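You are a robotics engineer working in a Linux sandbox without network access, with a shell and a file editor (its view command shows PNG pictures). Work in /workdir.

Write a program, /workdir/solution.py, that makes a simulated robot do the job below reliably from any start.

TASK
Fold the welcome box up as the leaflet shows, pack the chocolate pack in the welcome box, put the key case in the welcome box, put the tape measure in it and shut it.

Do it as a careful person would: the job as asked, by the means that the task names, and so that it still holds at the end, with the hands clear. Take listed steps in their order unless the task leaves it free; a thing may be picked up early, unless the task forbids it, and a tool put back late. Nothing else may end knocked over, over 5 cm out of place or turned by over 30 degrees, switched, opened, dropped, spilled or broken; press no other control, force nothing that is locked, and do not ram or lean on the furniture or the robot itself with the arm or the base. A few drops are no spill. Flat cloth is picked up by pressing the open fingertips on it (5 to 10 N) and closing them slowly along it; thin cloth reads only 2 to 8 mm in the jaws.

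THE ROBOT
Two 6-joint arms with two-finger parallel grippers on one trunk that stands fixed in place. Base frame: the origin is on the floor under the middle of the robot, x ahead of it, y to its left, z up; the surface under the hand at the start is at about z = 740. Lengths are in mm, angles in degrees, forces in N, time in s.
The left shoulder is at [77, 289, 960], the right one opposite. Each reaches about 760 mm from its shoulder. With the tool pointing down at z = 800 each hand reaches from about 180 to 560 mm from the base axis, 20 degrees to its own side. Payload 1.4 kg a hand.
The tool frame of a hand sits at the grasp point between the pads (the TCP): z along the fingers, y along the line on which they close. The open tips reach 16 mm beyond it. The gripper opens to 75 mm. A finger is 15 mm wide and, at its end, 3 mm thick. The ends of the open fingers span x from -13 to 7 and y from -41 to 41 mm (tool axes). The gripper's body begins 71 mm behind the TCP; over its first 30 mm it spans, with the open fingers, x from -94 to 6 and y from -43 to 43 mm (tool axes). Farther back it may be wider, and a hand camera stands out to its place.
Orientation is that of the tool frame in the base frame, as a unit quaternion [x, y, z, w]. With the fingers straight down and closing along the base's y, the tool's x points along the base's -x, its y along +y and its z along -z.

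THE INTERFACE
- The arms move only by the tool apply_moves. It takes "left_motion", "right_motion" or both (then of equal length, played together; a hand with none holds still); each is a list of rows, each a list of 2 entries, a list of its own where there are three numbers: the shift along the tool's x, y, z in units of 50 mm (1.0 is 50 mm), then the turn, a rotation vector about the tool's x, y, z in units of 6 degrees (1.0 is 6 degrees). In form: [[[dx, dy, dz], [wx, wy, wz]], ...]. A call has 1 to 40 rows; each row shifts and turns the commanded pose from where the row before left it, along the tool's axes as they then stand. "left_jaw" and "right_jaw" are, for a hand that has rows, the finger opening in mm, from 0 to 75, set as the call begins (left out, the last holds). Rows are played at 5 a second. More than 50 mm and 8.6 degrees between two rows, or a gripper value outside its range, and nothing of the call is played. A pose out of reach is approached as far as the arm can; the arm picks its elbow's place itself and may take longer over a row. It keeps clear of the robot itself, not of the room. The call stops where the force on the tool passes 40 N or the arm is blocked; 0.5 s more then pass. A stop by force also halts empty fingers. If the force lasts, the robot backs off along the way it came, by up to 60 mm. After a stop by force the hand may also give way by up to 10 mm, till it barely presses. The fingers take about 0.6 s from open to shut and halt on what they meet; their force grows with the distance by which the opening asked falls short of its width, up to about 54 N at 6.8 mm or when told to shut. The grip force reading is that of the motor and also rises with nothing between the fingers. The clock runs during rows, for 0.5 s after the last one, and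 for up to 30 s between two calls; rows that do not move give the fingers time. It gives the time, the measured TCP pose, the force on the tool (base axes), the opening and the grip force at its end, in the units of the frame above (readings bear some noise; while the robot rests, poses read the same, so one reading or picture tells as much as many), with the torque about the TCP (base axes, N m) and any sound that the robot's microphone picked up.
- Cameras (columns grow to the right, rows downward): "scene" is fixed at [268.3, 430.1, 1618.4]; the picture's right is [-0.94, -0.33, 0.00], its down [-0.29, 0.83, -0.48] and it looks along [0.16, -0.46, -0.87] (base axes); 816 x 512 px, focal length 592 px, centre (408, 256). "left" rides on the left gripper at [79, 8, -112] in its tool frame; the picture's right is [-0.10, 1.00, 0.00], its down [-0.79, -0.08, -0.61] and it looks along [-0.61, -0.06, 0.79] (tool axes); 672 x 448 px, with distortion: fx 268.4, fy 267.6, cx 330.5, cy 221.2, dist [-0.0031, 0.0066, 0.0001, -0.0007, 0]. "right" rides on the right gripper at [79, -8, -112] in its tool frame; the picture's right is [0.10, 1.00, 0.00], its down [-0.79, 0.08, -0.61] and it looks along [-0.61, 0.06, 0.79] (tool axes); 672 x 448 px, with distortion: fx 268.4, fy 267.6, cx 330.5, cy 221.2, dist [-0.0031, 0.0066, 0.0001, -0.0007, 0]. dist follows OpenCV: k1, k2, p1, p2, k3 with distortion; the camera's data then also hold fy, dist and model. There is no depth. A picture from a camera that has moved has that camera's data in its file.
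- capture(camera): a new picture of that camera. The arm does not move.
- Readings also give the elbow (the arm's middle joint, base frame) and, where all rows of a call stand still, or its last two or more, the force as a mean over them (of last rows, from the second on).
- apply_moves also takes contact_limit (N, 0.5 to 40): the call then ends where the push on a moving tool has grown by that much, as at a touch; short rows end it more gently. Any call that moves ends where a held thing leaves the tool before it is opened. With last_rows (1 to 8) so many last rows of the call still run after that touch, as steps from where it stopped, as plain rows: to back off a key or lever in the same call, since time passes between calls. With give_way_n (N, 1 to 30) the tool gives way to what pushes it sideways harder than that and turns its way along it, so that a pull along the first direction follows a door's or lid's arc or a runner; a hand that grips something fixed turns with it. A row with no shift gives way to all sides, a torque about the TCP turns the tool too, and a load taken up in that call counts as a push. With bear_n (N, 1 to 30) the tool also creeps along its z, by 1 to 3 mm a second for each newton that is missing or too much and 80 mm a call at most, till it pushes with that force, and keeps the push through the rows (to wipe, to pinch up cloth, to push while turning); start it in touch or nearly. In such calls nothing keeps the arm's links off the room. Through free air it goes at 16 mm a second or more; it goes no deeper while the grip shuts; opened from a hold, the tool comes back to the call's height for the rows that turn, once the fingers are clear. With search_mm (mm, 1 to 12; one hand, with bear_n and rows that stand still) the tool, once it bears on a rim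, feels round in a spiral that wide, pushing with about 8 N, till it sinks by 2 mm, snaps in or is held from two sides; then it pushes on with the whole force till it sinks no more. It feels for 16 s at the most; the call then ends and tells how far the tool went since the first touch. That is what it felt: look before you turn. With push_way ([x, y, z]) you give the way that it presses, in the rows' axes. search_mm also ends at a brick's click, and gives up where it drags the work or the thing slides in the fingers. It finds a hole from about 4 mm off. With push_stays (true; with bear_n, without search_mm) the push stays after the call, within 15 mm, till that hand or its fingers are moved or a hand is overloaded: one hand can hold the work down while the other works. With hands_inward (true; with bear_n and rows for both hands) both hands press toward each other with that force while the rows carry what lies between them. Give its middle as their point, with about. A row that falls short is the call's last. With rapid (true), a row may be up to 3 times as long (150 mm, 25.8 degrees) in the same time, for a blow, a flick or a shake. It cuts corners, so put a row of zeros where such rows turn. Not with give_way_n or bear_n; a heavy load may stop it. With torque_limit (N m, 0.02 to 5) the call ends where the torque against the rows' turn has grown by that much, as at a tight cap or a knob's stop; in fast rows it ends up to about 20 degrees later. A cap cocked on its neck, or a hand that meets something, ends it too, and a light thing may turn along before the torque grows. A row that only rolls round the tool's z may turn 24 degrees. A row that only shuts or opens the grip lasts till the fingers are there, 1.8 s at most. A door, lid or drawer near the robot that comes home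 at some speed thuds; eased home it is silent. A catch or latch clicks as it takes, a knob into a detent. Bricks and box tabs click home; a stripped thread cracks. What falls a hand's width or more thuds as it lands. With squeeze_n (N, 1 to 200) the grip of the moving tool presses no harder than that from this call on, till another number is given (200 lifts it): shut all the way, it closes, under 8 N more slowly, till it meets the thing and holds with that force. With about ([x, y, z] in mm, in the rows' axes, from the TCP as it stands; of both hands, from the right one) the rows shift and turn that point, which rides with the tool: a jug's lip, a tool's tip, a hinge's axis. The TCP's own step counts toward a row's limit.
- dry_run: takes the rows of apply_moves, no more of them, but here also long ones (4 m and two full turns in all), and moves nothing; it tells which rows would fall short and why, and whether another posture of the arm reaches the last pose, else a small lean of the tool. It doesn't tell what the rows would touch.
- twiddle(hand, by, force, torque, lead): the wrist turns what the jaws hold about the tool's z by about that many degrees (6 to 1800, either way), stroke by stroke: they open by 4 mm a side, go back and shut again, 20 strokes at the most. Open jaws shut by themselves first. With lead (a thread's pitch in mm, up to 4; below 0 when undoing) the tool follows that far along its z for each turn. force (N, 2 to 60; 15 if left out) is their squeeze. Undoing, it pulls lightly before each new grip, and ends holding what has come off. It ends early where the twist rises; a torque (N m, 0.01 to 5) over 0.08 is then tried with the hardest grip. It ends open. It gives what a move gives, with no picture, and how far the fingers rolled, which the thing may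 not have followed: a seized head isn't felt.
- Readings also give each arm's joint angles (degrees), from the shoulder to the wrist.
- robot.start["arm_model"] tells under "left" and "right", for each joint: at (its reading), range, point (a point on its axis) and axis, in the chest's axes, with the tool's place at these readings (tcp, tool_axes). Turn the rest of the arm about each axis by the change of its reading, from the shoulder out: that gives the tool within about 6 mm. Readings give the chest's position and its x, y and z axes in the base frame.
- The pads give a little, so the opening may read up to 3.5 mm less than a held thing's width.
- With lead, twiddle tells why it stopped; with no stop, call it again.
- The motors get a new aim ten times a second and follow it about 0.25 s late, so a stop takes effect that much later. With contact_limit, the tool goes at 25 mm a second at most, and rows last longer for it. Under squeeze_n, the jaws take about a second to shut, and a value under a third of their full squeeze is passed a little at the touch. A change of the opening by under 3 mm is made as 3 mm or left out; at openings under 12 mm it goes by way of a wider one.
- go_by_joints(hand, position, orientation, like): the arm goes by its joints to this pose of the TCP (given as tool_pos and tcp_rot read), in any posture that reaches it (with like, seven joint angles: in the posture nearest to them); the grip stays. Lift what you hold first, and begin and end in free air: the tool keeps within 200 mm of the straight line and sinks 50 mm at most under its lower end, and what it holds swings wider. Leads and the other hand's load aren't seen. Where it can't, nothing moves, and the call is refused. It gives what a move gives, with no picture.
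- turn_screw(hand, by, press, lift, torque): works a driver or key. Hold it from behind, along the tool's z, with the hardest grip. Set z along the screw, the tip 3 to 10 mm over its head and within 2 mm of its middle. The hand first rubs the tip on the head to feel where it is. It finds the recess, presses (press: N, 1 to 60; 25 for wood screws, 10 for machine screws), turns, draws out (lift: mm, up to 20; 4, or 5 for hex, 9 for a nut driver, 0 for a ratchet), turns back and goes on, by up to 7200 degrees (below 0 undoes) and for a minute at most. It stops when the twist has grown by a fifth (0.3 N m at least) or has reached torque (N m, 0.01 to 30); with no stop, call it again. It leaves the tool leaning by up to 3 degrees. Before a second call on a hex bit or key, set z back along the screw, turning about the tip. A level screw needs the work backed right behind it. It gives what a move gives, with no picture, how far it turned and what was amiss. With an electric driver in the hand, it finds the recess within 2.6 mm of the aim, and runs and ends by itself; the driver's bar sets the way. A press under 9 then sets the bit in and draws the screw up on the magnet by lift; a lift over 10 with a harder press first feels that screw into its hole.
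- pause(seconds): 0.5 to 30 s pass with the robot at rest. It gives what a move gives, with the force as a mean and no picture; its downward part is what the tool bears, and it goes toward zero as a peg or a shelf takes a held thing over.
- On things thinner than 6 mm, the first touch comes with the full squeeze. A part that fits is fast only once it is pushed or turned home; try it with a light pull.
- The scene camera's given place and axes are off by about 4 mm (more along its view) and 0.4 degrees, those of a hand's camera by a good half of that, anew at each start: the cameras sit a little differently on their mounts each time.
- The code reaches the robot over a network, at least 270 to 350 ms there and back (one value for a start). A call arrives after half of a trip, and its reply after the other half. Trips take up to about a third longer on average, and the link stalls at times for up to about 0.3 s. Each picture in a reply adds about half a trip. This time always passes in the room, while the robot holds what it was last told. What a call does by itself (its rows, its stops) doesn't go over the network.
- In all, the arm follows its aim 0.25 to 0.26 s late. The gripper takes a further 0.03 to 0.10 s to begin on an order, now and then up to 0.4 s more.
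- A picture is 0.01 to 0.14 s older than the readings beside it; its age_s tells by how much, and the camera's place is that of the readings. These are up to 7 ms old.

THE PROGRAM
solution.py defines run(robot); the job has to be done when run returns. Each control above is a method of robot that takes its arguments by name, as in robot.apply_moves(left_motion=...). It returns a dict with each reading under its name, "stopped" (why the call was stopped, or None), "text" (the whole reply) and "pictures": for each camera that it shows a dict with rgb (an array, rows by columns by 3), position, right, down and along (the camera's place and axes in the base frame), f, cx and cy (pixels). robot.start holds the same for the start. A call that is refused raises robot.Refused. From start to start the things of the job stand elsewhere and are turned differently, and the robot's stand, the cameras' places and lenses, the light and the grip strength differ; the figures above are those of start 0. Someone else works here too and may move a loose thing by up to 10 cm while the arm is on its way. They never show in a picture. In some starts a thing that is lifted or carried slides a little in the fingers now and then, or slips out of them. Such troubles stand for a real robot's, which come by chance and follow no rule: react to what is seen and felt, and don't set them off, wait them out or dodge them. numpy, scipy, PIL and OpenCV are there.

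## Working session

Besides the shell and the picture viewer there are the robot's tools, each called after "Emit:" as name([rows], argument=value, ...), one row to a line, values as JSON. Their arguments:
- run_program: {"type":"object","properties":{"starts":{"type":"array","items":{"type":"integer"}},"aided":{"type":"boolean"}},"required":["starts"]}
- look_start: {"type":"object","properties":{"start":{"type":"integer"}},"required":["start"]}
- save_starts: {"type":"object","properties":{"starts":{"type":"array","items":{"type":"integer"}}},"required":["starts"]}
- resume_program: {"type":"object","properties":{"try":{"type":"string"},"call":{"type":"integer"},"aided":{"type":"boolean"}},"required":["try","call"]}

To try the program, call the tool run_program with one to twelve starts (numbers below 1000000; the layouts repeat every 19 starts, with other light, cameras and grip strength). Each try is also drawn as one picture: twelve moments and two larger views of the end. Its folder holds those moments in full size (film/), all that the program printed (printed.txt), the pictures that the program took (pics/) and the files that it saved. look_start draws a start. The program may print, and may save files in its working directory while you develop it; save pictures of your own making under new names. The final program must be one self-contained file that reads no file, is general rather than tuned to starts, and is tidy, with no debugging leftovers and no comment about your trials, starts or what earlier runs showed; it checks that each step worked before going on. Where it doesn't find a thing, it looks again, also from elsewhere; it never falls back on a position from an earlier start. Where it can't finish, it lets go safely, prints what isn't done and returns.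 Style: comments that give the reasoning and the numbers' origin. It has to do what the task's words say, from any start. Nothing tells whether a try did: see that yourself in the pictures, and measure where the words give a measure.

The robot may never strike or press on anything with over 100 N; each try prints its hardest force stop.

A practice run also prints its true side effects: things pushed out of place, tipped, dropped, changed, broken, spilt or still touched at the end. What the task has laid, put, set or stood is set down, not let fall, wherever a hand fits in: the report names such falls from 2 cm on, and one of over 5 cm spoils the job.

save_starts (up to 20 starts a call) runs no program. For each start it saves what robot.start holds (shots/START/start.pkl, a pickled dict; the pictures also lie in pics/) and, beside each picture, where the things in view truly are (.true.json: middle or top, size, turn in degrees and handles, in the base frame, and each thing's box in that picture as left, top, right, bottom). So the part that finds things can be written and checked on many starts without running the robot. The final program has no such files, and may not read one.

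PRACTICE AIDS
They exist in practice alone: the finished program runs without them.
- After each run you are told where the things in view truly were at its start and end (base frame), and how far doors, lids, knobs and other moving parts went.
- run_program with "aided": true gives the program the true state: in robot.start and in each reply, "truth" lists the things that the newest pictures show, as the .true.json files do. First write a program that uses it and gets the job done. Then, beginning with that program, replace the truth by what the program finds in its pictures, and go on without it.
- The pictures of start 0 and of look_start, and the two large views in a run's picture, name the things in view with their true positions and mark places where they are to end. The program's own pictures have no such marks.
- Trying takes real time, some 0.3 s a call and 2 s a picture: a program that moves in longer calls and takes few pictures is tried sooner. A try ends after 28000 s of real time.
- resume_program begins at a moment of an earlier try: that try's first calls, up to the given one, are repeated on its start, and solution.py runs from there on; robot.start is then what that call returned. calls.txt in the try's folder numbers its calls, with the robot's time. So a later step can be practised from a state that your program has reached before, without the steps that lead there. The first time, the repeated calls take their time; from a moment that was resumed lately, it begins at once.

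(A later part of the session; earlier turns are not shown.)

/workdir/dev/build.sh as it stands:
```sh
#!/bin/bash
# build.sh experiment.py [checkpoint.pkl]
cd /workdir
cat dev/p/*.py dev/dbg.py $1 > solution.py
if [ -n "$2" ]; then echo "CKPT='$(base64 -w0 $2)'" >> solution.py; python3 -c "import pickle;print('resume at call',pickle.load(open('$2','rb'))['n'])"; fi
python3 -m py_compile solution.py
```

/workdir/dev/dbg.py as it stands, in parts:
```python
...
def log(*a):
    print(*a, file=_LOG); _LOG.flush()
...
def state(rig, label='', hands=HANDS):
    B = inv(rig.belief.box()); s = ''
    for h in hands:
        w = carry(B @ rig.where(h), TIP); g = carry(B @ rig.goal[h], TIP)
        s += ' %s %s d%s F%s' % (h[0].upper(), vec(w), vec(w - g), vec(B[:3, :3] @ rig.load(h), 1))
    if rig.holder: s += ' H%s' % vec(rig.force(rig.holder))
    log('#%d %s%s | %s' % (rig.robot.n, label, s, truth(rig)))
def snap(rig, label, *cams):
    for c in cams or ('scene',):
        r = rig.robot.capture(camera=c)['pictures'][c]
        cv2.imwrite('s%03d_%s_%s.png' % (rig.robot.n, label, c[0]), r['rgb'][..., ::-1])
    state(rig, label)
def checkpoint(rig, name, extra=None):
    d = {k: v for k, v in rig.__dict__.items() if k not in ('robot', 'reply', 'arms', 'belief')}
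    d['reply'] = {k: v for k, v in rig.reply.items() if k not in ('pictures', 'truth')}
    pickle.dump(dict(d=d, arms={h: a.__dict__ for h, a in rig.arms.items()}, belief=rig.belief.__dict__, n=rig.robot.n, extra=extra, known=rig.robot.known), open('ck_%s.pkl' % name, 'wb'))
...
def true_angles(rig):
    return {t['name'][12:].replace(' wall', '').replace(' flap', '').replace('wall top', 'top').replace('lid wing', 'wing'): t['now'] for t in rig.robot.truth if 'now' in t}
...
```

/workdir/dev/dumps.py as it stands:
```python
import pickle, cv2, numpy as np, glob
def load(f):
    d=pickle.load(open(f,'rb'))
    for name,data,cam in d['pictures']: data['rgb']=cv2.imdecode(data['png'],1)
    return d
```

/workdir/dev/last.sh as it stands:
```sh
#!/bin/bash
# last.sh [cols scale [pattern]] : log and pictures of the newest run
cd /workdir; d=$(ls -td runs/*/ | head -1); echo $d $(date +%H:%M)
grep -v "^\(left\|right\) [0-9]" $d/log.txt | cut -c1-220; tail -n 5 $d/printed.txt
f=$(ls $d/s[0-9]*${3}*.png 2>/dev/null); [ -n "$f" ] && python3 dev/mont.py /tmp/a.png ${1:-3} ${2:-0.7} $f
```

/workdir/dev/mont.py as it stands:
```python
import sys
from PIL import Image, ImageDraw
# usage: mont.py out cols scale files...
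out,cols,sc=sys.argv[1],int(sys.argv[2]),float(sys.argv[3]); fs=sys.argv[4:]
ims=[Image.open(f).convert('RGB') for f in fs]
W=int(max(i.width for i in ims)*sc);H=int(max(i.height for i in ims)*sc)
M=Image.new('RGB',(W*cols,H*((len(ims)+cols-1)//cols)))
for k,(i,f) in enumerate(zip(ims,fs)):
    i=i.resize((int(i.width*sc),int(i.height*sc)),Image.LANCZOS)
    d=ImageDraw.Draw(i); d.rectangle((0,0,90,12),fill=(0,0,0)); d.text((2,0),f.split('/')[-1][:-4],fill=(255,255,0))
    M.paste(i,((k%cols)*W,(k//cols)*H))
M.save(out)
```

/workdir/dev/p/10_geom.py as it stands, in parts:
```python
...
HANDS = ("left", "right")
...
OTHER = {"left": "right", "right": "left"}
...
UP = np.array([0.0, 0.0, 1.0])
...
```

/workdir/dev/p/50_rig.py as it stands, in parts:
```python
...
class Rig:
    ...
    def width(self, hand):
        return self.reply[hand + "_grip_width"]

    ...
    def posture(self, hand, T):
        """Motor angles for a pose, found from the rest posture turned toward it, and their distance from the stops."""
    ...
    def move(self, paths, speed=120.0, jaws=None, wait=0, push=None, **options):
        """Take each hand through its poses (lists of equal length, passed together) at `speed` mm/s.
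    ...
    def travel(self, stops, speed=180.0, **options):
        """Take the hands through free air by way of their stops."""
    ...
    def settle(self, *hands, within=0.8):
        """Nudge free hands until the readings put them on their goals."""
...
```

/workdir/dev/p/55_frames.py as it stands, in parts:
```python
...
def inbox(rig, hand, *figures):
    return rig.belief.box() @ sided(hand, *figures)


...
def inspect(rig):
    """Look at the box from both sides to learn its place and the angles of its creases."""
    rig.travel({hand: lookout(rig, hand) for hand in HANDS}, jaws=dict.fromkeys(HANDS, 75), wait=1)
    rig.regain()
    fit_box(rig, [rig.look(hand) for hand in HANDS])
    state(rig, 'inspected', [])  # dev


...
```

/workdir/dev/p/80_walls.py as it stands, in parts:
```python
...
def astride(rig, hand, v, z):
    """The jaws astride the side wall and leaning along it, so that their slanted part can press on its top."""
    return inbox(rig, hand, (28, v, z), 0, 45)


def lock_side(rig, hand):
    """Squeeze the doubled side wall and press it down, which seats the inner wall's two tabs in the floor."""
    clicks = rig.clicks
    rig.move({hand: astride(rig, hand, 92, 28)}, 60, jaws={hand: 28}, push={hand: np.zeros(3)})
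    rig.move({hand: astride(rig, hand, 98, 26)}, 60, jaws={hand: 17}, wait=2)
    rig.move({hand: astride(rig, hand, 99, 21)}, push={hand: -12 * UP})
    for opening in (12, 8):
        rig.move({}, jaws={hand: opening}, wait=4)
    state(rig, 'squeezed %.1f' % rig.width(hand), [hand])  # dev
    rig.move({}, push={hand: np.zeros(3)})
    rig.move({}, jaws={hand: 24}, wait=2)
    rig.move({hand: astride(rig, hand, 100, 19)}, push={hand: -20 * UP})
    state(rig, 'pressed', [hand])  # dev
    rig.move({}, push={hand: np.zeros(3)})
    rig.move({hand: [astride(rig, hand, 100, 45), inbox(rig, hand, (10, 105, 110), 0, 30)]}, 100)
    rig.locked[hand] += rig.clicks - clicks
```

View /tmp/a.png

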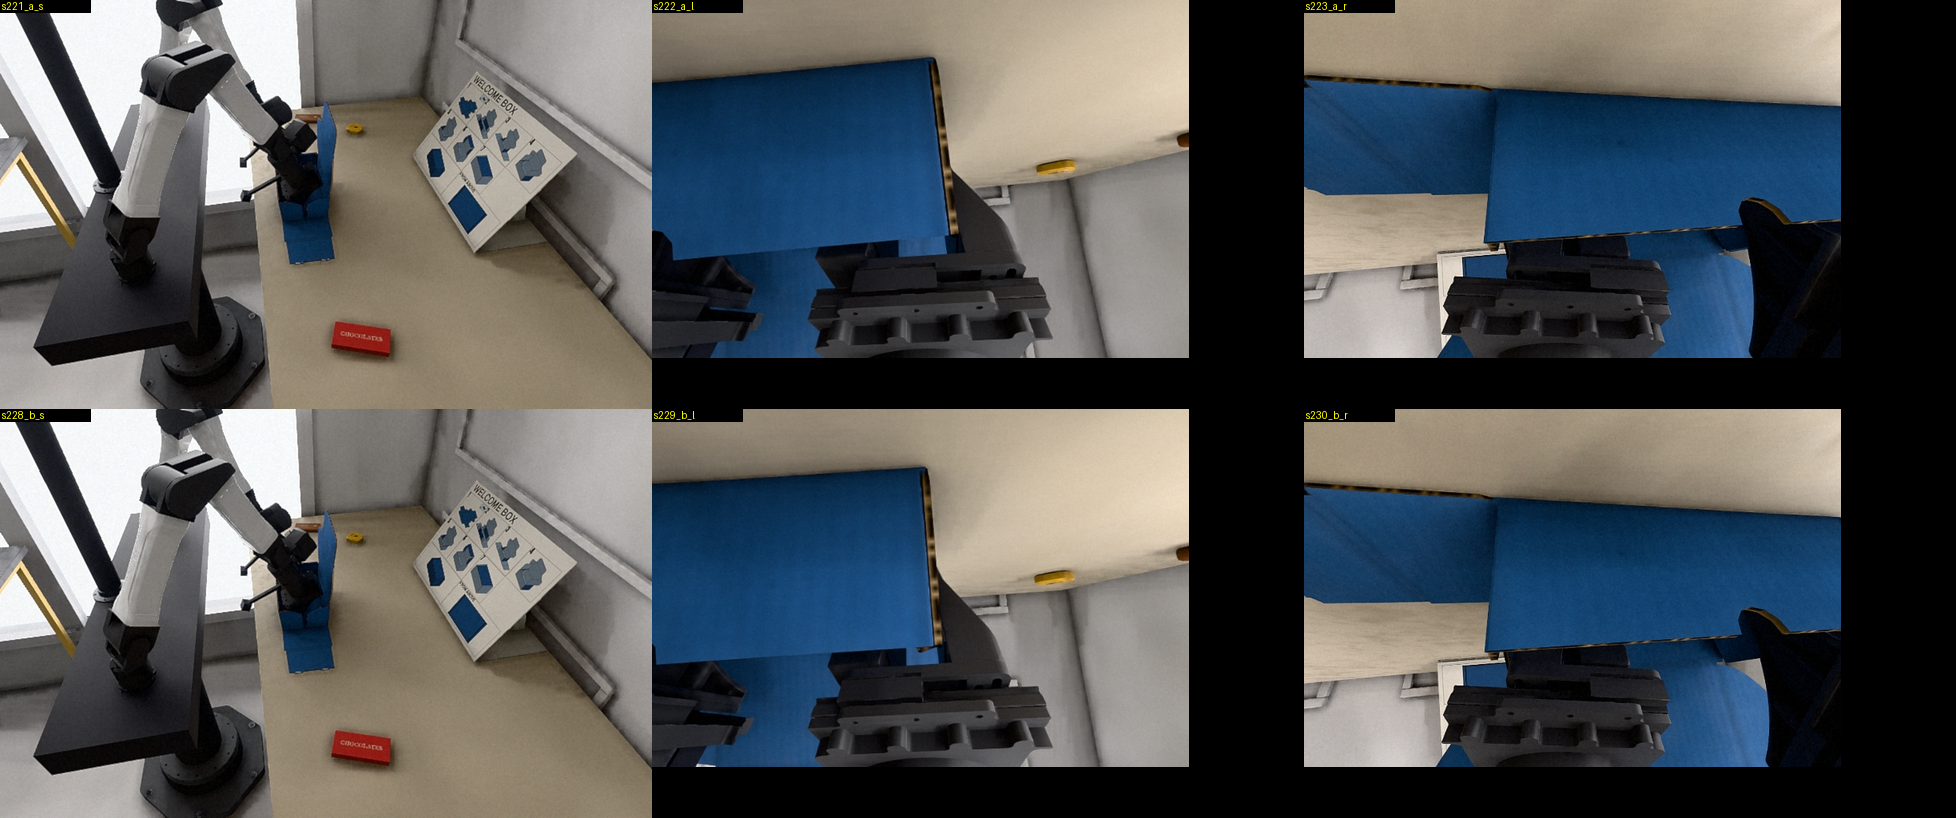

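```bash
cd /workdir; cat > dev/e28.py <<'E'
def job(rig):
    hand, other = HANDS
    def st(l):
        state(rig, l, [hand]); log('     ', rig.reply['left_force'], rig.reply['left_torque'], rig.width(hand), rig.reply['left_grip_force'])
    rig.move({}, push={other: -8 * UP})
    rig.move({hand: astride(rig, hand, 95, 27)}, 60, jaws={hand: 22}, wait=1); st('22')
    rig.move({hand: astride(rig, hand, 98, 26)}, 60, jaws={hand: 17}, wait=1); st('17')
    rig.move({hand: astride(rig, hand, 99, 21)}, push={hand: -6 * UP}); st('6N')
    rig.move({}, jaws={hand: 12}, wait=3); st('12')
    rig.move({}, jaws={hand: 8}, wait=4); st('8')
    rig.move({}, jaws={hand: 18}, wait=3); st('18')
    checkpoint(rig, '%03d' % rig.robot.n)
    for f in (10, 14, 18, 22, 26):
        rig.move({}, push={hand: -f * UP}); st('%dN' % f)
        if rig.clicks >= 2: break
    snap(rig, 'b', 'scene', 'left')
E
cat dev/stub.py dev/e28.py > /tmp/e.py; dev/build.sh /tmp/e.py runs/062_start1/ck_220.pkl 2>&1 || true
```

```text
resume at call 220
```

Emit:
resume_program(try="062_start1", call=220, aided=true)

```text
start 1: the program ran to its end; ended at 540 s after 12 calls; force stops 0; side effects: welcome box is still touched; welcome box left roll is still touched; picture: runs/063_start1/film.png
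truly, at the start (base frame, mm): welcome box middle [394.0, -95.0, 741.0], turned -72.0 degrees; chocolate pack middle [463.0, -464.0, 748.0], turned -21.0 degrees; welcome box inside top [398.0, -94.0, 743.0], turned -72.0 degrees; key case middle [566.0, 205.0, 748.0], turned 32.0 degrees; tape measure middle [651.0, 312.0, 748.0], turned -134.0 degrees; welcome box front wall middle [306.0, -125.0, 741.0], turned to 0.0 degrees (shut 90.0, open 0.0); welcome box right front ear middle [347.0, -244.0, 741.0], turned to -0.0 degrees (shut 90.0, open 0.0); welcome box right outer wall middle [438.0, -226.0, 741.0], turned to -0.0 degrees (shut 90.0, open 0.0); welcome box right wall top middle [450.0, -262.0, 741.0], turned to 0.0 degrees (shut 90.0, open 0.0); welcome box back wall middle [483.0, -66.0, 741.0], turned to -0.0 degrees (shut 90.0, open 0.0); welcome box right back ear middle [521.0, -186.0, 741.0], turned to 0.0 degrees (shut 90.0, open 0.0); welcome box right inner wall middle [461.0, -298.0, 741.0], turned to 0.0 degrees (shut 90.0, open 0.0); welcome box left front ear middle [267.0, -5.0, 741.0], turned to -0.0 degrees (shut 90.0, open 0.0); welcome box left outer wall middle [350.0, 36.0, 741.0], turned to -0.0 degrees (shut 90.0, open 0.0); welcome box left back ear middle [442.0, 54.0, 741.0], turned to 0.0 degrees (shut 90.0, open 0.0); welcome box left wall top middle [338.0, 71.0, 741.0], turned to 0.0 degrees (shut 90.0, open 0.0)
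truly, at the end (base frame, mm): welcome box middle [418.0, -5.0, 741.0], turned -93.0 degrees; chocolate pack middle [463.0, -464.0, 748.0], turned -21.0 degrees; key case middle [501.0, 418.0, 748.0], turned -14.0 degrees; tape measure middle [651.0, 312.0, 748.0], turned -134.0 degrees; welcome box left inner wall middle [423.0, 91.0, 777.0], turned to 95.9 degrees (shut 90.0, open 0.0); welcome box left outer wall middle [423.0, 98.0, 776.0], turned to 89.6 degrees (shut 90.0, open 0.0); welcome box left front ear middle [389.0, 96.0, 776.0], turned to 89.5 degrees (shut 90.0, open 0.0); welcome box left wall top middle [423.0, 95.0, 811.0], turned to 83.5 degrees (shut 90.0, open 0.0); welcome box left back ear middle [457.0, 93.0, 776.0], turned to 89.5 degrees (shut 90.0, open 0.0); welcome box right front ear middle [379.0, -106.0, 776.0], turned to 84.9 degrees (shut 90.0, open 0.0); welcome box right back ear middle [447.0, -108.0, 776.0], turned to 86.8 degrees (shut 90.0, open 0.0); welcome box front wall middle [358.0, -2.0, 776.0], turned to 87.8 degrees (shut 90.0, open 0.0); welcome box right outer wall middle [411.0, -143.0, 742.0], turned to 0.0 degrees (shut 90.0, open 0.0); welcome box back wall middle [478.0, -9.0, 776.0], turned to 87.8 degrees (shut 90.0, open 0.0); welcome box right wall top middle [409.0, -181.0, 742.0], turned to 0.0 degrees (shut 90.0, open 0.0); welcome box left lid wing middle [490.0, 109.0, 868.0], turned to -0.0 degrees (shut 90.0, open 0.0)
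truly, parts that move: welcome box front wall turns from 90 (shut) to 0 (open) degrees: 0 at the start, 0 to 90.8 on the way, 87.8 at the end; welcome box right front ear turns from 90 (shut) to 0 (open) degrees: -0 at the start, -0 to 85.1 on the way, 84.9 at the end; welcome box right outer wall turns from 90 (shut) to 0 (open) degrees: -0 at the start, -0 to 0.3 on the way, 0 at the end; welcome box right wall top turns from 90 (shut) to 0 (open) degrees: 0 at the start, 0 to 0.1 on the way, 0 at the end; welcome box back wall turns from 90 (shut) to 0 (open) degrees: -0 at the start, -0 to 89.7 on the way, 87.8 at the end; welcome box right back ear turns from 90 (shut) to 0 (open) degrees: 0 at the start, 0 to 87 on the way, 86.8 at the end; welcome box right inner wall turns from 90 (shut) to 0 (open) degrees: 0 at the start, 0 to 0 on the way, -0 at the end; welcome box left front ear turns from 90 (shut) to 0 (open) degrees: -0 at the start, -0 to 90.6 on the way, 89.5 at the end
```

```bash
cd /workdir; dev/last.sh 2 0.8 | tail -48
```

```text
runs/063_start1/ 03:32
   #222 STOPPED stopped in row 2 (left hand): the held thing left the tool; the commanded pose is now the measured one [0.0, -1.7, -0.1] [-0.5, 0.2, 1.1]
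#223 22 L (24,94,25) d(-4,-1,-2) F(0.1,0.5,1.0) H(2,0,9) | F=86 B=86 Lfe=89 Lbe=89 Lo=89 Lt=79 Li=88 Rfe=85 Rbe=87 box 417,-5,741 y-3 t0
      [-0.2, -0.6, -0.2] [0.0, -0.02, -0.03] 22.1 0.0
   #224 STOPPED stopped in row 2 (left hand): the held thing left the tool; the commanded pose is now the measured one [-0.3, 0.1, -0.9] [0.2, 0.5, 0.6]
#225 17 L (27,99,26) d(-1,1,-0) F(-0.9,0.3,1.3) H(0,0,10) | F=86 B=86 Lfe=90 Lbe=90 Lo=90 Lt=69 Li=109 Rfe=85 Rbe=87 box 418,-6,741 y-3 t0
      [0.2, -0.1, 0.9] [0.0, 0.03, -0.03] 16.7 0.0
#226 6N L (22,99,19) d(-6,0,-2) F(-0.1,0.4,-3.9) H(2,1,7) | F=86 B=86 Lfe=90 Lbe=90 Lo=90 Lt=69 Li=109 Rfe=85 Rbe=87 box 418,-6,741 y-3 t0
      [-1.0, 0.6, 9.8] [-0.04, 0.36, 0.0] 16.7 0.2
   #227 ['heard: click, click']
#227 12 L (22,98,17) d(-6,-1,-4) F(-0.8,0.9,-2.9) H(1,1,8) | F=88 B=88 Lfe=90 Lbe=90 Lo=90 Lt=83 Li=97 Rfe=85 Rbe=87 box 418,-6,741 y-3 t0
      [-0.7, 0.3, 8.5] [-0.05, 0.41, 0.02] 11.7 0.0
#228 8 L (22,97,17) d(-6,-2,-4) F(-0.7,0.9,-3.0) H(2,2,8) | F=88 B=88 Lfe=90 Lbe=90 Lo=90 Lt=83 Li=97 Rfe=85 Rbe=87 box 418,-5,741 y-3 t0
      [-0.2, -0.5, 6.9] [0.07, 0.05, -0.15] 9.7 11.1
#229 18 L (21,96,17) d(-7,-3,-4) F(-0.6,1.0,-2.9) H(1,1,7) | F=88 B=88 Lfe=90 Lbe=90 Lo=90 Lt=84 Li=96 Rfe=85 Rbe=87 box 418,-5,741 y-3 t0
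      [1.2, -1.7, 6.2] [0.07, 0.34, 0.08] 17.5 0.1
#230 10N L (21,96,16) d(-7,-3,-5) F(-1.4,1.4,-5.6) H(2,1,7) | F=88 B=88 Lfe=90 Lbe=90 Lo=90 Lt=84 Li=96 Rfe=85 Rbe=87 box 418,-5,741 y-3 t0
      [0.3, 0.0, 12.2] [0.08, 0.63, 0.05] 17.6 0.1
#232 b L (21,96,16) d(-7,-3,-5) F(-1.4,1.4,-5.6) R (-5,-60,3) d(0,-3,-2) F(-1.1,-0.5,-6.1) H(2,1,7) | F=88 B=88 Lfe=90 Lbe=90 Lo=90 Lt=84 Li=96 Rfe=85 Rbe=87 box 418,-5,741 y-3 t0
end F=88 B=88 Lfe=90 Lbe=90 Lo=90 Lt=84 Li=96 Rfe=85 Rbe=87 box 418,-5,741 y-3 t0 t 538.4
```

```bash
cd /workdir; cat > dev/e28.py <<'E'
def job(rig):
    hand, other = HANDS
    def st(l):
        state(rig, l, [hand]); log('     ', rig.reply['left_force'], rig.reply['left_torque'], rig.width(hand), rig.reply['left_grip_force'])
    def top(z): return inbox(rig, hand, (-10, 98, z), -90, 0)
    log(rig.posture(hand, top(75)), rig.posture(hand, top(110)))
    rig.travel({hand: top(110)}, jaws={hand: 0})
    rig.move({hand: top(80)}); rig.settle(hand); st('over')
    rig.move({hand: top(72)}, 40); st('on')
    for f in (5, 10, 15, 20, 25):
        rig.move({}, push={hand: -f * UP}); st('%dN' % f)
        if rig.clicks >= 2: break
    snap(rig, 'b', 'scene', 'left', 'right')
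E
cat dev/stub.py dev/e28.py > /tmp/e.py; dev/build.sh /tmp/e.py runs/061_start1/ck_259.pkl 2>&1 || true
```

```text
resume at call 259
```

Emit:
resume_program(try="061_start1", call=259, aided=true)

```text
start 1: the program ran to its end; ended at 614 s after 14 calls; force stops 1, the hardest at 40 N; side effects: welcome box left roll is still touched; picture: runs/064_start1/film.png
truly, at the start (base frame, mm): welcome box middle [394.0, -95.0, 741.0], turned -72.0 degrees; chocolate pack middle [463.0, -464.0, 748.0], turned -21.0 degrees; welcome box inside top [398.0, -94.0, 743.0], turned -72.0 degrees; key case middle [566.0, 205.0, 748.0], turned 32.0 degrees; tape measure middle [651.0, 312.0, 748.0], turned -134.0 degrees; welcome box front wall middle [306.0, -125.0, 741.0], turned to 0.0 degrees (shut 90.0, open 0.0); welcome box right front ear middle [347.0, -244.0, 741.0], turned to -0.0 degrees (shut 90.0, open 0.0); welcome box right outer wall middle [438.0, -226.0, 741.0], turned to -0.0 degrees (shut 90.0, open 0.0); welcome box right wall top middle [450.0, -262.0, 741.0], turned to 0.0 degrees (shut 90.0, open 0.0); welcome box back wall middle [483.0, -66.0, 741.0], turned to -0.0 degrees (shut 90.0, open 0.0); welcome box right back ear middle [521.0, -186.0, 741.0], turned to 0.0 degrees (shut 90.0, open 0.0); welcome box right inner wall middle [461.0, -298.0, 741.0], turned to 0.0 degrees (shut 90.0, open 0.0); welcome box left front ear middle [267.0, -5.0, 741.0], turned to -0.0 degrees (shut 90.0, open 0.0); welcome box left outer wall middle [350.0, 36.0, 741.0], turned to -0.0 degrees (shut 90.0, open 0.0); welcome box left back ear middle [442.0, 54.0, 741.0], turned to 0.0 degrees (shut 90.0, open 0.0); welcome box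 left wall top middle [338.0, 71.0, 741.0], turned to 0.0 degrees (shut 90.0, open 0.0)
truly, at the end (base frame, mm): welcome box middle [402.0, -4.0, 741.0], turned -84.0 degrees; chocolate pack middle [463.0, -464.0, 748.0], turned -21.0 degrees; welcome box inside top [406.0, -4.0, 743.0], turned -84.0 degrees; key case middle [501.0, 418.0, 748.0], turned -14.0 degrees; tape measure middle [651.0, 312.0, 748.0], turned -134.0 degrees; welcome box left wall top middle [392.0, 95.0, 812.0], turned to 70.0 degrees (shut 90.0, open 0.0); welcome box left inner wall middle [393.0, 92.0, 779.0], turned to 108.6 degrees (shut 90.0, open 0.0); welcome box left outer wall middle [392.0, 99.0, 776.0], turned to 89.8 degrees (shut 90.0, open 0.0); welcome box left front ear middle [356.0, 92.0, 777.0], turned to 89.5 degrees (shut 90.0, open 0.0); welcome box left back ear middle [428.0, 99.0, 777.0], turned to 89.5 degrees (shut 90.0, open 0.0); welcome box left lid wing middle [463.0, 120.0, 867.0], turned to -0.0 degrees (shut 90.0, open 0.0); welcome box front wall middle [339.0, -10.0, 776.0], turned to 83.8 degrees (shut 90.0, open 0.0); welcome box back wall middle [464.0, 2.0, 776.0], turned to 84.0 degrees (shut 90.0, open 0.0); welcome box lid middle [475.0, 3.0, 867.0], turned to -0.9 degrees (shut 90.0, open 0.0); welcome box tuck flap middle [486.0, 4.0, 955.0], turned to -1.2 degrees (shut 90.0, open 0.0); welcome box right front ear middle [375.0, -111.0, 777.0], turned to 80.7 degrees (shut 90.0, open 0.0)
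truly, parts that move: welcome box front wall turns from 90 (shut) to 0 (open) degrees: 0 at the start, 0 to 91.2 on the way, 83.8 at the end; welcome box right front ear turns from 90 (shut) to 0 (open) degrees: -0 at the start, -0 to 85.1 on the way, 80.7 at the end; welcome box right outer wall turns from 90 (shut) to 0 (open) degrees: -0 at the start, -0 to 0.5 on the way, 0.2 at the end; welcome box right wall top turns from 90 (shut) to 0 (open) degrees: 0 at the start, 0 to 0.1 on the way, 0.1 at the end; welcome box back wall turns from 90 (shut) to 0 (open) degrees: -0 at the start, -0 to 87.2 on the way, 84 at the end; welcome box right back ear turns from 90 (shut) to 0 (open) degrees: 0 at the start, 0 to 87 on the way, 86.8 at the end; welcome box right inner wall turns from 90 (shut) to 0 (open) degrees: 0 at the start, 0 to 0 on the way, -0 at the end; welcome box left front ear turns from 90 (shut) to 0 (open) degrees: -0 at the start, -0 to 91.2 on the way, 89.5 at the end
```

```bash
cd /workdir; dev/last.sh 3 0.8 | tail -48
```

```text
runs/064_start1/ 03:37
(array([ 39.4,  36.2,  90.2,  51.7,  91. , -47. ]), np.float64(36.32176632653193)) (array([ 39.3,  33.5,  86. ,  58.5,  91. , -47. ]), np.float64(29.531505353547182))
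#264 over L (-8,96,83) d(2,-2,3) F(-0.1,0.1,-0.9) | F=84 B=84 lid=-1 tuck=-1 Lfe=90 Lbe=90 Lo=90 Lt=69 Li=109 Rfe=81 box 402,-4,741 y6 t0
      [0.6, 1.5, 0.0] [0.02, 0.03, -0.01] 0.0 37.8
#265 on L (-10,98,72) d(0,0,0) F(0.1,0.2,-0.9) | F=84 B=84 lid=-1 tuck=-1 Lfe=90 Lbe=90 Lo=90 Lt=70 Li=109 Rfe=81 box 402,-4,741 y6 t0
      [-0.5, -0.6, 2.5] [-0.03, 0.03, 0.03] 0.0 38.3
#266 5N L (-11,97,72) d(-1,-1,-0) F(0.2,0.3,-6.1) | F=84 B=84 lid=-1 tuck=-1 Lfe=90 Lbe=90 Lo=90 Lt=70 Li=109 Rfe=81 box 402,-4,741 y6 t0
      [0.6, 0.2, 6.2] [-0.01, 0.04, -0.01] 0.0 39.0
#267 10N L (-10,98,71) d(0,0,-1) F(-0.2,-0.1,-8.8) | F=84 B=84 lid=-1 tuck=-1 Lfe=90 Lbe=90 Lo=90 Lt=70 Li=109 Rfe=81 box 402,-4,741 y6 t0
      [1.0, -0.3, 10.1] [0.0, 0.02, -0.04] 0.0 39.1
#268 15N L (-12,97,70) d(-2,-1,-2) F(-0.0,0.4,-14.6) | F=84 B=84 lid=-1 tuck=-1 Lfe=90 Lbe=90 Lo=90 Lt=70 Li=109 Rfe=81 box 402,-4,741 y6 t0
      [1.5, -0.8, 15.8] [-0.01, 0.02, 0.01] 0.0 38.5
#269 20N L (-12,96,69) d(-2,-2,-3) F(0.1,0.5,-19.9) | F=84 B=84 lid=-1 tuck=-1 Lfe=90 Lbe=90 Lo=90 Lt=70 Li=109 Rfe=81 box 402,-4,741 y6 t0
      [1.7, -0.7, 20.5] [0.05, 0.03, 0.0] 0.0 38.6
#270 25N L (-13,99,68) d(-3,1,-4) F(-0.4,0.1,-22.7) | F=84 B=84 lid=-1 tuck=-1 Lfe=90 Lbe=90 Lo=90 Lt=70 Li=109 Rfe=81 box 402,-4,741 y6 t0
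      [0.2, -0.9, 25.4] [0.03, -0.02, 0.0] 0.0 38.7
#273 b L (-13,99,68) d(-3,1,-4) F(-0.4,0.1,-22.7) R (-96,-223,241) d(0,0,0) F(0.0,0.0,-0.0) | F=84 B=84 lid=-1 tuck=-1 Lfe=90 Lbe=90 Lo=90 Lt=70 Li=109 Rfe=81 box 402,-4,741 y6 t0
end F=84 B=84 lid=-1 tuck=-1 Lfe=90 Lbe=90 Lo=90 Lt=70 Li=109 Rfe=81 box 402,-4,741 y6 t0 t 612.0
```

```bash
cd /workdir; cat > dev/e28.py <<'E'
def job(rig):
    hand, other = HANDS
    def st(l):
        state(rig, l, [hand]); a = true_angles(rig); log('     ', rig.reply['left_force'], rig.width(hand), rig.reply['left_grip_force'], [a.get('left ' + k) for k in ('outer', 'top', 'inner')])
    rig.travel({hand: astride(rig, hand, 96, 105)}, jaws={hand: 30})
    rig.move({hand: astride(rig, hand, 99, 27)}, 80); st('over')
    rig.move({hand: astride(rig, hand, 99, 21)}, jaws={hand: 17}, push={hand: -6 * UP}); st('6N')
    for k in range(4):
        rig.move({}, jaws={hand: 0}, squeeze_n=5, wait=1); st('shut')
        rig.move({}, jaws={hand: 0}, wait=2); st('shut')
        rig.move({}, jaws={hand: 0}, wait=4); st('shut')
        if rig.clicks >= 2: break
        rig.move({}, jaws={hand: 15}, wait=2); st('open')
        if rig.clicks >= 2: break
E
cat dev/stub.py dev/e28.py > /tmp/e.py; dev/build.sh /tmp/e.py runs/061_start1/ck_259.pkl 2>&1 || true
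```

```text
resume at call 259
```

Emit:
resume_program(try="061_start1", call=259, aided=true)

```text
start 1: the program ran to its end; ended at 612 s after 7 calls; force stops 0; side effects: welcome box left side is still touched; welcome box left roll is still touched; picture: runs/065_start1/film.png
truly, at the start (base frame, mm): welcome box middle [394.0, -95.0, 741.0], turned -72.0 degrees; chocolate pack middle [463.0, -464.0, 748.0], turned -21.0 degrees; welcome box inside top [398.0, -94.0, 743.0], turned -72.0 degrees; key case middle [566.0, 205.0, 748.0], turned 32.0 degrees; tape measure middle [651.0, 312.0, 748.0], turned -134.0 degrees; welcome box front wall middle [306.0, -125.0, 741.0], turned to 0.0 degrees (shut 90.0, open 0.0); welcome box right front ear middle [347.0, -244.0, 741.0], turned to -0.0 degrees (shut 90.0, open 0.0); welcome box right outer wall middle [438.0, -226.0, 741.0], turned to -0.0 degrees (shut 90.0, open 0.0); welcome box right wall top middle [450.0, -262.0, 741.0], turned to 0.0 degrees (shut 90.0, open 0.0); welcome box back wall middle [483.0, -66.0, 741.0], turned to -0.0 degrees (shut 90.0, open 0.0); welcome box right back ear middle [521.0, -186.0, 741.0], turned to 0.0 degrees (shut 90.0, open 0.0); welcome box right inner wall middle [461.0, -298.0, 741.0], turned to 0.0 degrees (shut 90.0, open 0.0); welcome box left front ear middle [267.0, -5.0, 741.0], turned to -0.0 degrees (shut 90.0, open 0.0); welcome box left outer wall middle [350.0, 36.0, 741.0], turned to -0.0 degrees (shut 90.0, open 0.0); welcome box left back ear middle [442.0, 54.0, 741.0], turned to 0.0 degrees (shut 90.0, open 0.0); welcome box left wall top middle [338.0, 71.0, 741.0], turned to 0.0 degrees (shut 90.0, open 0.0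)
truly, at the end (base frame, mm): welcome box middle [402.0, -2.0, 741.0], turned -85.0 degrees; chocolate pack middle [463.0, -464.0, 748.0], turned -21.0 degrees; welcome box inside top [406.0, -2.0, 743.0], turned -85.0 degrees; key case middle [501.0, 418.0, 748.0], turned -14.0 degrees; tape measure middle [651.0, 312.0, 748.0], turned -134.0 degrees; welcome box left inner wall middle [393.0, 94.0, 777.0], turned to 94.1 degrees (shut 90.0, open 0.0); welcome box left outer wall middle [392.0, 101.0, 776.0], turned to 89.6 degrees (shut 90.0, open 0.0); welcome box left back ear middle [426.0, 101.0, 776.0], turned to 89.5 degrees (shut 90.0, open 0.0); welcome box left wall top middle [392.0, 98.0, 811.0], turned to 85.3 degrees (shut 90.0, open 0.0); welcome box left front ear middle [359.0, 94.0, 776.0], turned to 89.5 degrees (shut 90.0, open 0.0); welcome box back wall middle [462.0, 4.0, 776.0], turned to 87.5 degrees (shut 90.0, open 0.0); welcome box left lid wing middle [456.0, 121.0, 868.0], turned to -0.0 degrees (shut 90.0, open 0.0); welcome box front wall middle [342.0, -8.0, 776.0], turned to 87.6 degrees (shut 90.0, open 0.0); welcome box lid middle [467.0, 4.0, 868.0], turned to -1.0 degrees (shut 90.0, open 0.0); welcome box right back ear middle [445.0, -100.0, 776.0], turned to 86.7 degrees (shut 90.0, open 0.0); welcome box right front ear middle [378.0, -109.0, 776.0], turned to 80.7 degrees (shut 90.0, open 0.0)
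truly, parts that move: welcome box front wall turns from 90 (shut) to 0 (open) degrees: 0 at the start, 0 to 87.6 on the way, 87.6 at the end; welcome box right front ear turns from 90 (shut) to 0 (open) degrees: -0 at the start, -0 to 80.7 on the way, 80.7 at the end; welcome box right outer wall turns from 90 (shut) to 0 (open) degrees: -0 at the start, -0 to -0 on the way, -0 at the end; welcome box right wall top turns from 90 (shut) to 0 (open) degrees: 0 at the start, 0 to 0.1 on the way, 0.1 at the end; welcome box back wall turns from 90 (shut) to 0 (open) degrees: -0 at the start, -0 to 87.5 on the way, 87.5 at the end; welcome box right back ear turns from 90 (shut) to 0 (open) degrees: 0 at the start, 0 to 86.8 on the way, 86.7 at the end; welcome box right inner wall turns from 90 (shut) to 0 (open) degrees: 0 at the start, 0 to 0 on the way, -0 at the end; welcome box left front ear turns from 90 (shut) to 0 (open) degrees: -0 at the start, -0 to 89.5 on the way, 89.5 at the end
```

```bash
cd /workdir; dev/last.sh 3 0.8 | tail -48 | cut -c1-150
```

```text
runs/065_start1/ 03:38
#261 over L (28,100,26) d(0,1,-1) F(-0.1,0.1,-0.3) | F=84 B=84 lid=-1 Lfe=90 Lbe=90 Lo=90 Lt=69 Li=109 Rfe=81 Rbe=87 box 402,-4,741 y6 t0
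      [-0.1, 0.1, 0.9] 29.5 0.0 [89.9, 69.3, 109.4]
#262 6N L (23,102,18) d(-5,3,-3) F(-1.2,0.3,-2.3) | F=84 B=84 lid=-1 Lfe=90 Lbe=90 Lo=90 Lt=70 Li=109 Rfe=81 Rbe=87 box 402,-4,741 y6 t0
      [-3.7, 0.9, 11.8] 17.6 1.0 [89.9, 69.6, 109.1]
#263 shut L (23,102,18) d(-5,3,-3) F(-2.3,0.7,-0.6) | F=84 B=84 lid=-1 Lfe=90 Lbe=90 Lo=90 Lt=73 Li=107 Rfe=81 Rbe=87 box 402,-4,741 y6 t0
      [-1.7, 1.5, 8.3] 9.2 7.4 [89.9, 72.8, 107.3]
#264 shut L (23,102,18) d(-5,3,-3) F(-2.4,0.7,-0.6) | F=84 B=84 lid=-1 Lfe=90 Lbe=90 Lo=90 Lt=73 Li=107 Rfe=81 Rbe=87 box 402,-4,741 y6 t0
      [-2.2, -0.5, 9.0] 9.2 8.0 [89.8, 73.2, 106.9]
#265 shut L (23,102,18) d(-5,3,-3) F(-2.4,0.7,-0.6) | F=84 B=84 lid=-1 Lfe=90 Lbe=90 Lo=90 Lt=74 Li=106 Rfe=81 Rbe=87 box 402,-4,741 y6 t0
      [-1.6, -0.2, 8.3] 9.2 7.7 [89.8, 73.7, 106.4]
   #266 ['heard: click, click']
#266 open L (23,101,17) d(-5,2,-4) F(-2.2,0.6,-0.5) | F=88 B=88 lid=-1 Lfe=90 Lbe=90 Lo=90 Lt=85 Li=94 Rfe=81 Rbe=87 box 402,-2,741 y5 t0
      [-1.2, -0.4, 7.6] 15.1 0.1 [89.6, 85.3, 94.1]
end F=88 B=88 lid=-1 Lfe=90 Lbe=90 Lo=90 Lt=85 Li=94 Rfe=81 Rbe=87 box 402,-2,741 y5 t0 t 611.4
```

```bash
cd /workdir; python3 - <<'E'
p='dev/p/80_walls.py'; s=open(p).read()
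i=s.index("def lock_side")
s=s[:i]+'''def lock_side(rig, hand):
    """Seat the inner wall's two tabs in the floor. A light squeeze on the doubled wall lines them up with their slots;
    they drop in as the fingers let go again while the hand still bears on the wall's top."""
    clicks = rig.clicks
    rig.move({hand: astride(rig, hand, 92, 28)}, 60, jaws={hand: 28}, push={hand: np.zeros(3), OTHER[hand]: -8 * UP})
    for v, opening in ((95, 22), (98, 17)):
        rig.move({hand: astride(rig, hand, v, 26)}, 60, jaws={hand: opening}, wait=1)
    for newtons in (7, 10, 14, 18):
        rig.move({hand: astride(rig, hand, 99, 21)}, push={hand: -newtons * UP})
        rig.move({}, jaws={hand: 0}, squeeze_n=5, wait=5)
        state(rig, 'squeezed %.1f' % rig.width(hand), [hand])  # dev
        rig.move({}, jaws={hand: 15}, wait=2)
        if rig.clicks >= clicks + 2:
            break
    rig.move({}, jaws={hand: 24}, push={hand: -18 * UP}, squeeze_n=200, wait=1)
    state(rig, 'pressed', [hand])  # dev
    rig.locked[hand] += rig.clicks - clicks
    rig.move({}, push={hand: np.zeros(3)})
    rig.move({hand: [astride(rig, hand, 100, 45), inbox(rig, hand, (10, 105, 110), 0, 30)]}, 100)
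'''
open(p,'w').write(s)
p='dev/p/55_frames.py'; s=open(p).read()
s=s.replace("jaws=dict.fromkeys(HANDS, 75), wait=1)","jaws=dict.fromkeys(HANDS, 75), squeeze_n=200, wait=1)"); open(p,'w').write(s)
E
ls runs/061_start5/d*; python3 dev/vt.py runs/061_start5/d{064,097,119,128,137,156,175,187,236,248,297,313,352,364,377,388,406}_box.pkl; python3 dev/vt.py runs/061_start5/d{119,364,406}_box.pkl >/dev/null
```

```text
runs/061_start5/d040_item.pkl
runs/061_start5/d064_box.pkl
runs/061_start5/d097_box.pkl
runs/061_start5/d119_box.pkl
runs/061_start5/d128_box.pkl
runs/061_start5/d137_box.pkl
runs/061_start5/d156_box.pkl
runs/061_start5/d175_box.pkl
runs/061_start5/d187_box.pkl
runs/061_start5/d236_box.pkl
runs/061_start5/d248_box.pkl
runs/061_start5/d297_box.pkl
runs/061_start5/d299_item.pkl
runs/061_start5/d313_box.pkl
runs/061_start5/d315_item.pkl
runs/061_start5/d333_box.pkl
runs/061_start5/d335_item.pkl
runs/061_start5/d352_box.pkl
runs/061_start5/d364_box.pkl
runs/061_start5/d377_box.pkl
runs/061_start5/d388_box.pkl
runs/061_start5/d406_box.pkl
ns/061_start5/d064 place [ 0.6 -0.9  0.5] q0.87 n420 t0.1 0.2 
ns/061_start5/d097 place [ 1.3 -0.4  0.7] q0.95 n423 t0.1 0.2 
ns/061_start5/d119 place [ 1.2  0.7 -0.2] q0.98 n481 t0.1 0.2 
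ns/061_start5/d128 place [0.1 0.3 0.6] q0.93 n445 t0.1 0.2 
ns/061_start5/d137 place [ 0.8  0.5 -0.2] q0.90 n473 t0.1 0.2 
ns/061_start5/d156 place [ 0.7 -1.   0.4] q0.81 n435 t0.1 0.2 
ns/061_start5/d175 place [-2.8 -1.7 -0.3] q0.78 n421 t0.0 0.1 back=72+3 lid=-6-3 Rt=0+3
ns/061_start5/d187 place [1.9 0.9 0.6] q0.95 n553 t0.1 0.2 
ns/061_start5/d236 place [1.2 1.  0.1] q0.95 n505 t0.1 0.2 Lt=90-15 Li=88+4
ns/061_start5/d248 place [1.7 1.1 0.1] q0.94 n480 t0.0 0.1 Lt=90-13
ns/061_start5/d297 place [ 0.7 -0.4 -0.1] q0.94 n487 t0.1 0.2 Rfe=89+4 Rbe=89-9 Lt=90-15 Rt=89-21 Ri=89+4
ns/061_start5/d313 place [ 1.4 -0.5 -0.1] q0.94 n451 t0.1 0.2 Lt=90-14 Rt=89-13
ns/061_start5/d352 place [1.1 0.8 0.3] q0.96 n488 t0.1 0.2 Lt=90-22 Rt=89-14
ns/061_start5/d364 place [ 0.6 -0.3  0.1] q0.95 n551 t0.1 0.2 Lt=90-16 Rt=89-20
ns/061_start5/d377 place [ 1.2 -0.2  0.4] q0.96 n544 t0.1 0.2 lid=5-4 Lt=90-17 Rt=89-21
ns/061_start5/d388 place [0.9 0.1 0.2] q0.88 n501 t0.1 0.2 Lt=90-17 Rt=89-12 Rw=89+3
ns/061_start5/d406 place [ 1.1 -0.9 -0.4] q0.90 n497 t0.0 0.1 lid=91-7 Lt=90-19 Rt=89-21 Rw=89+4
```

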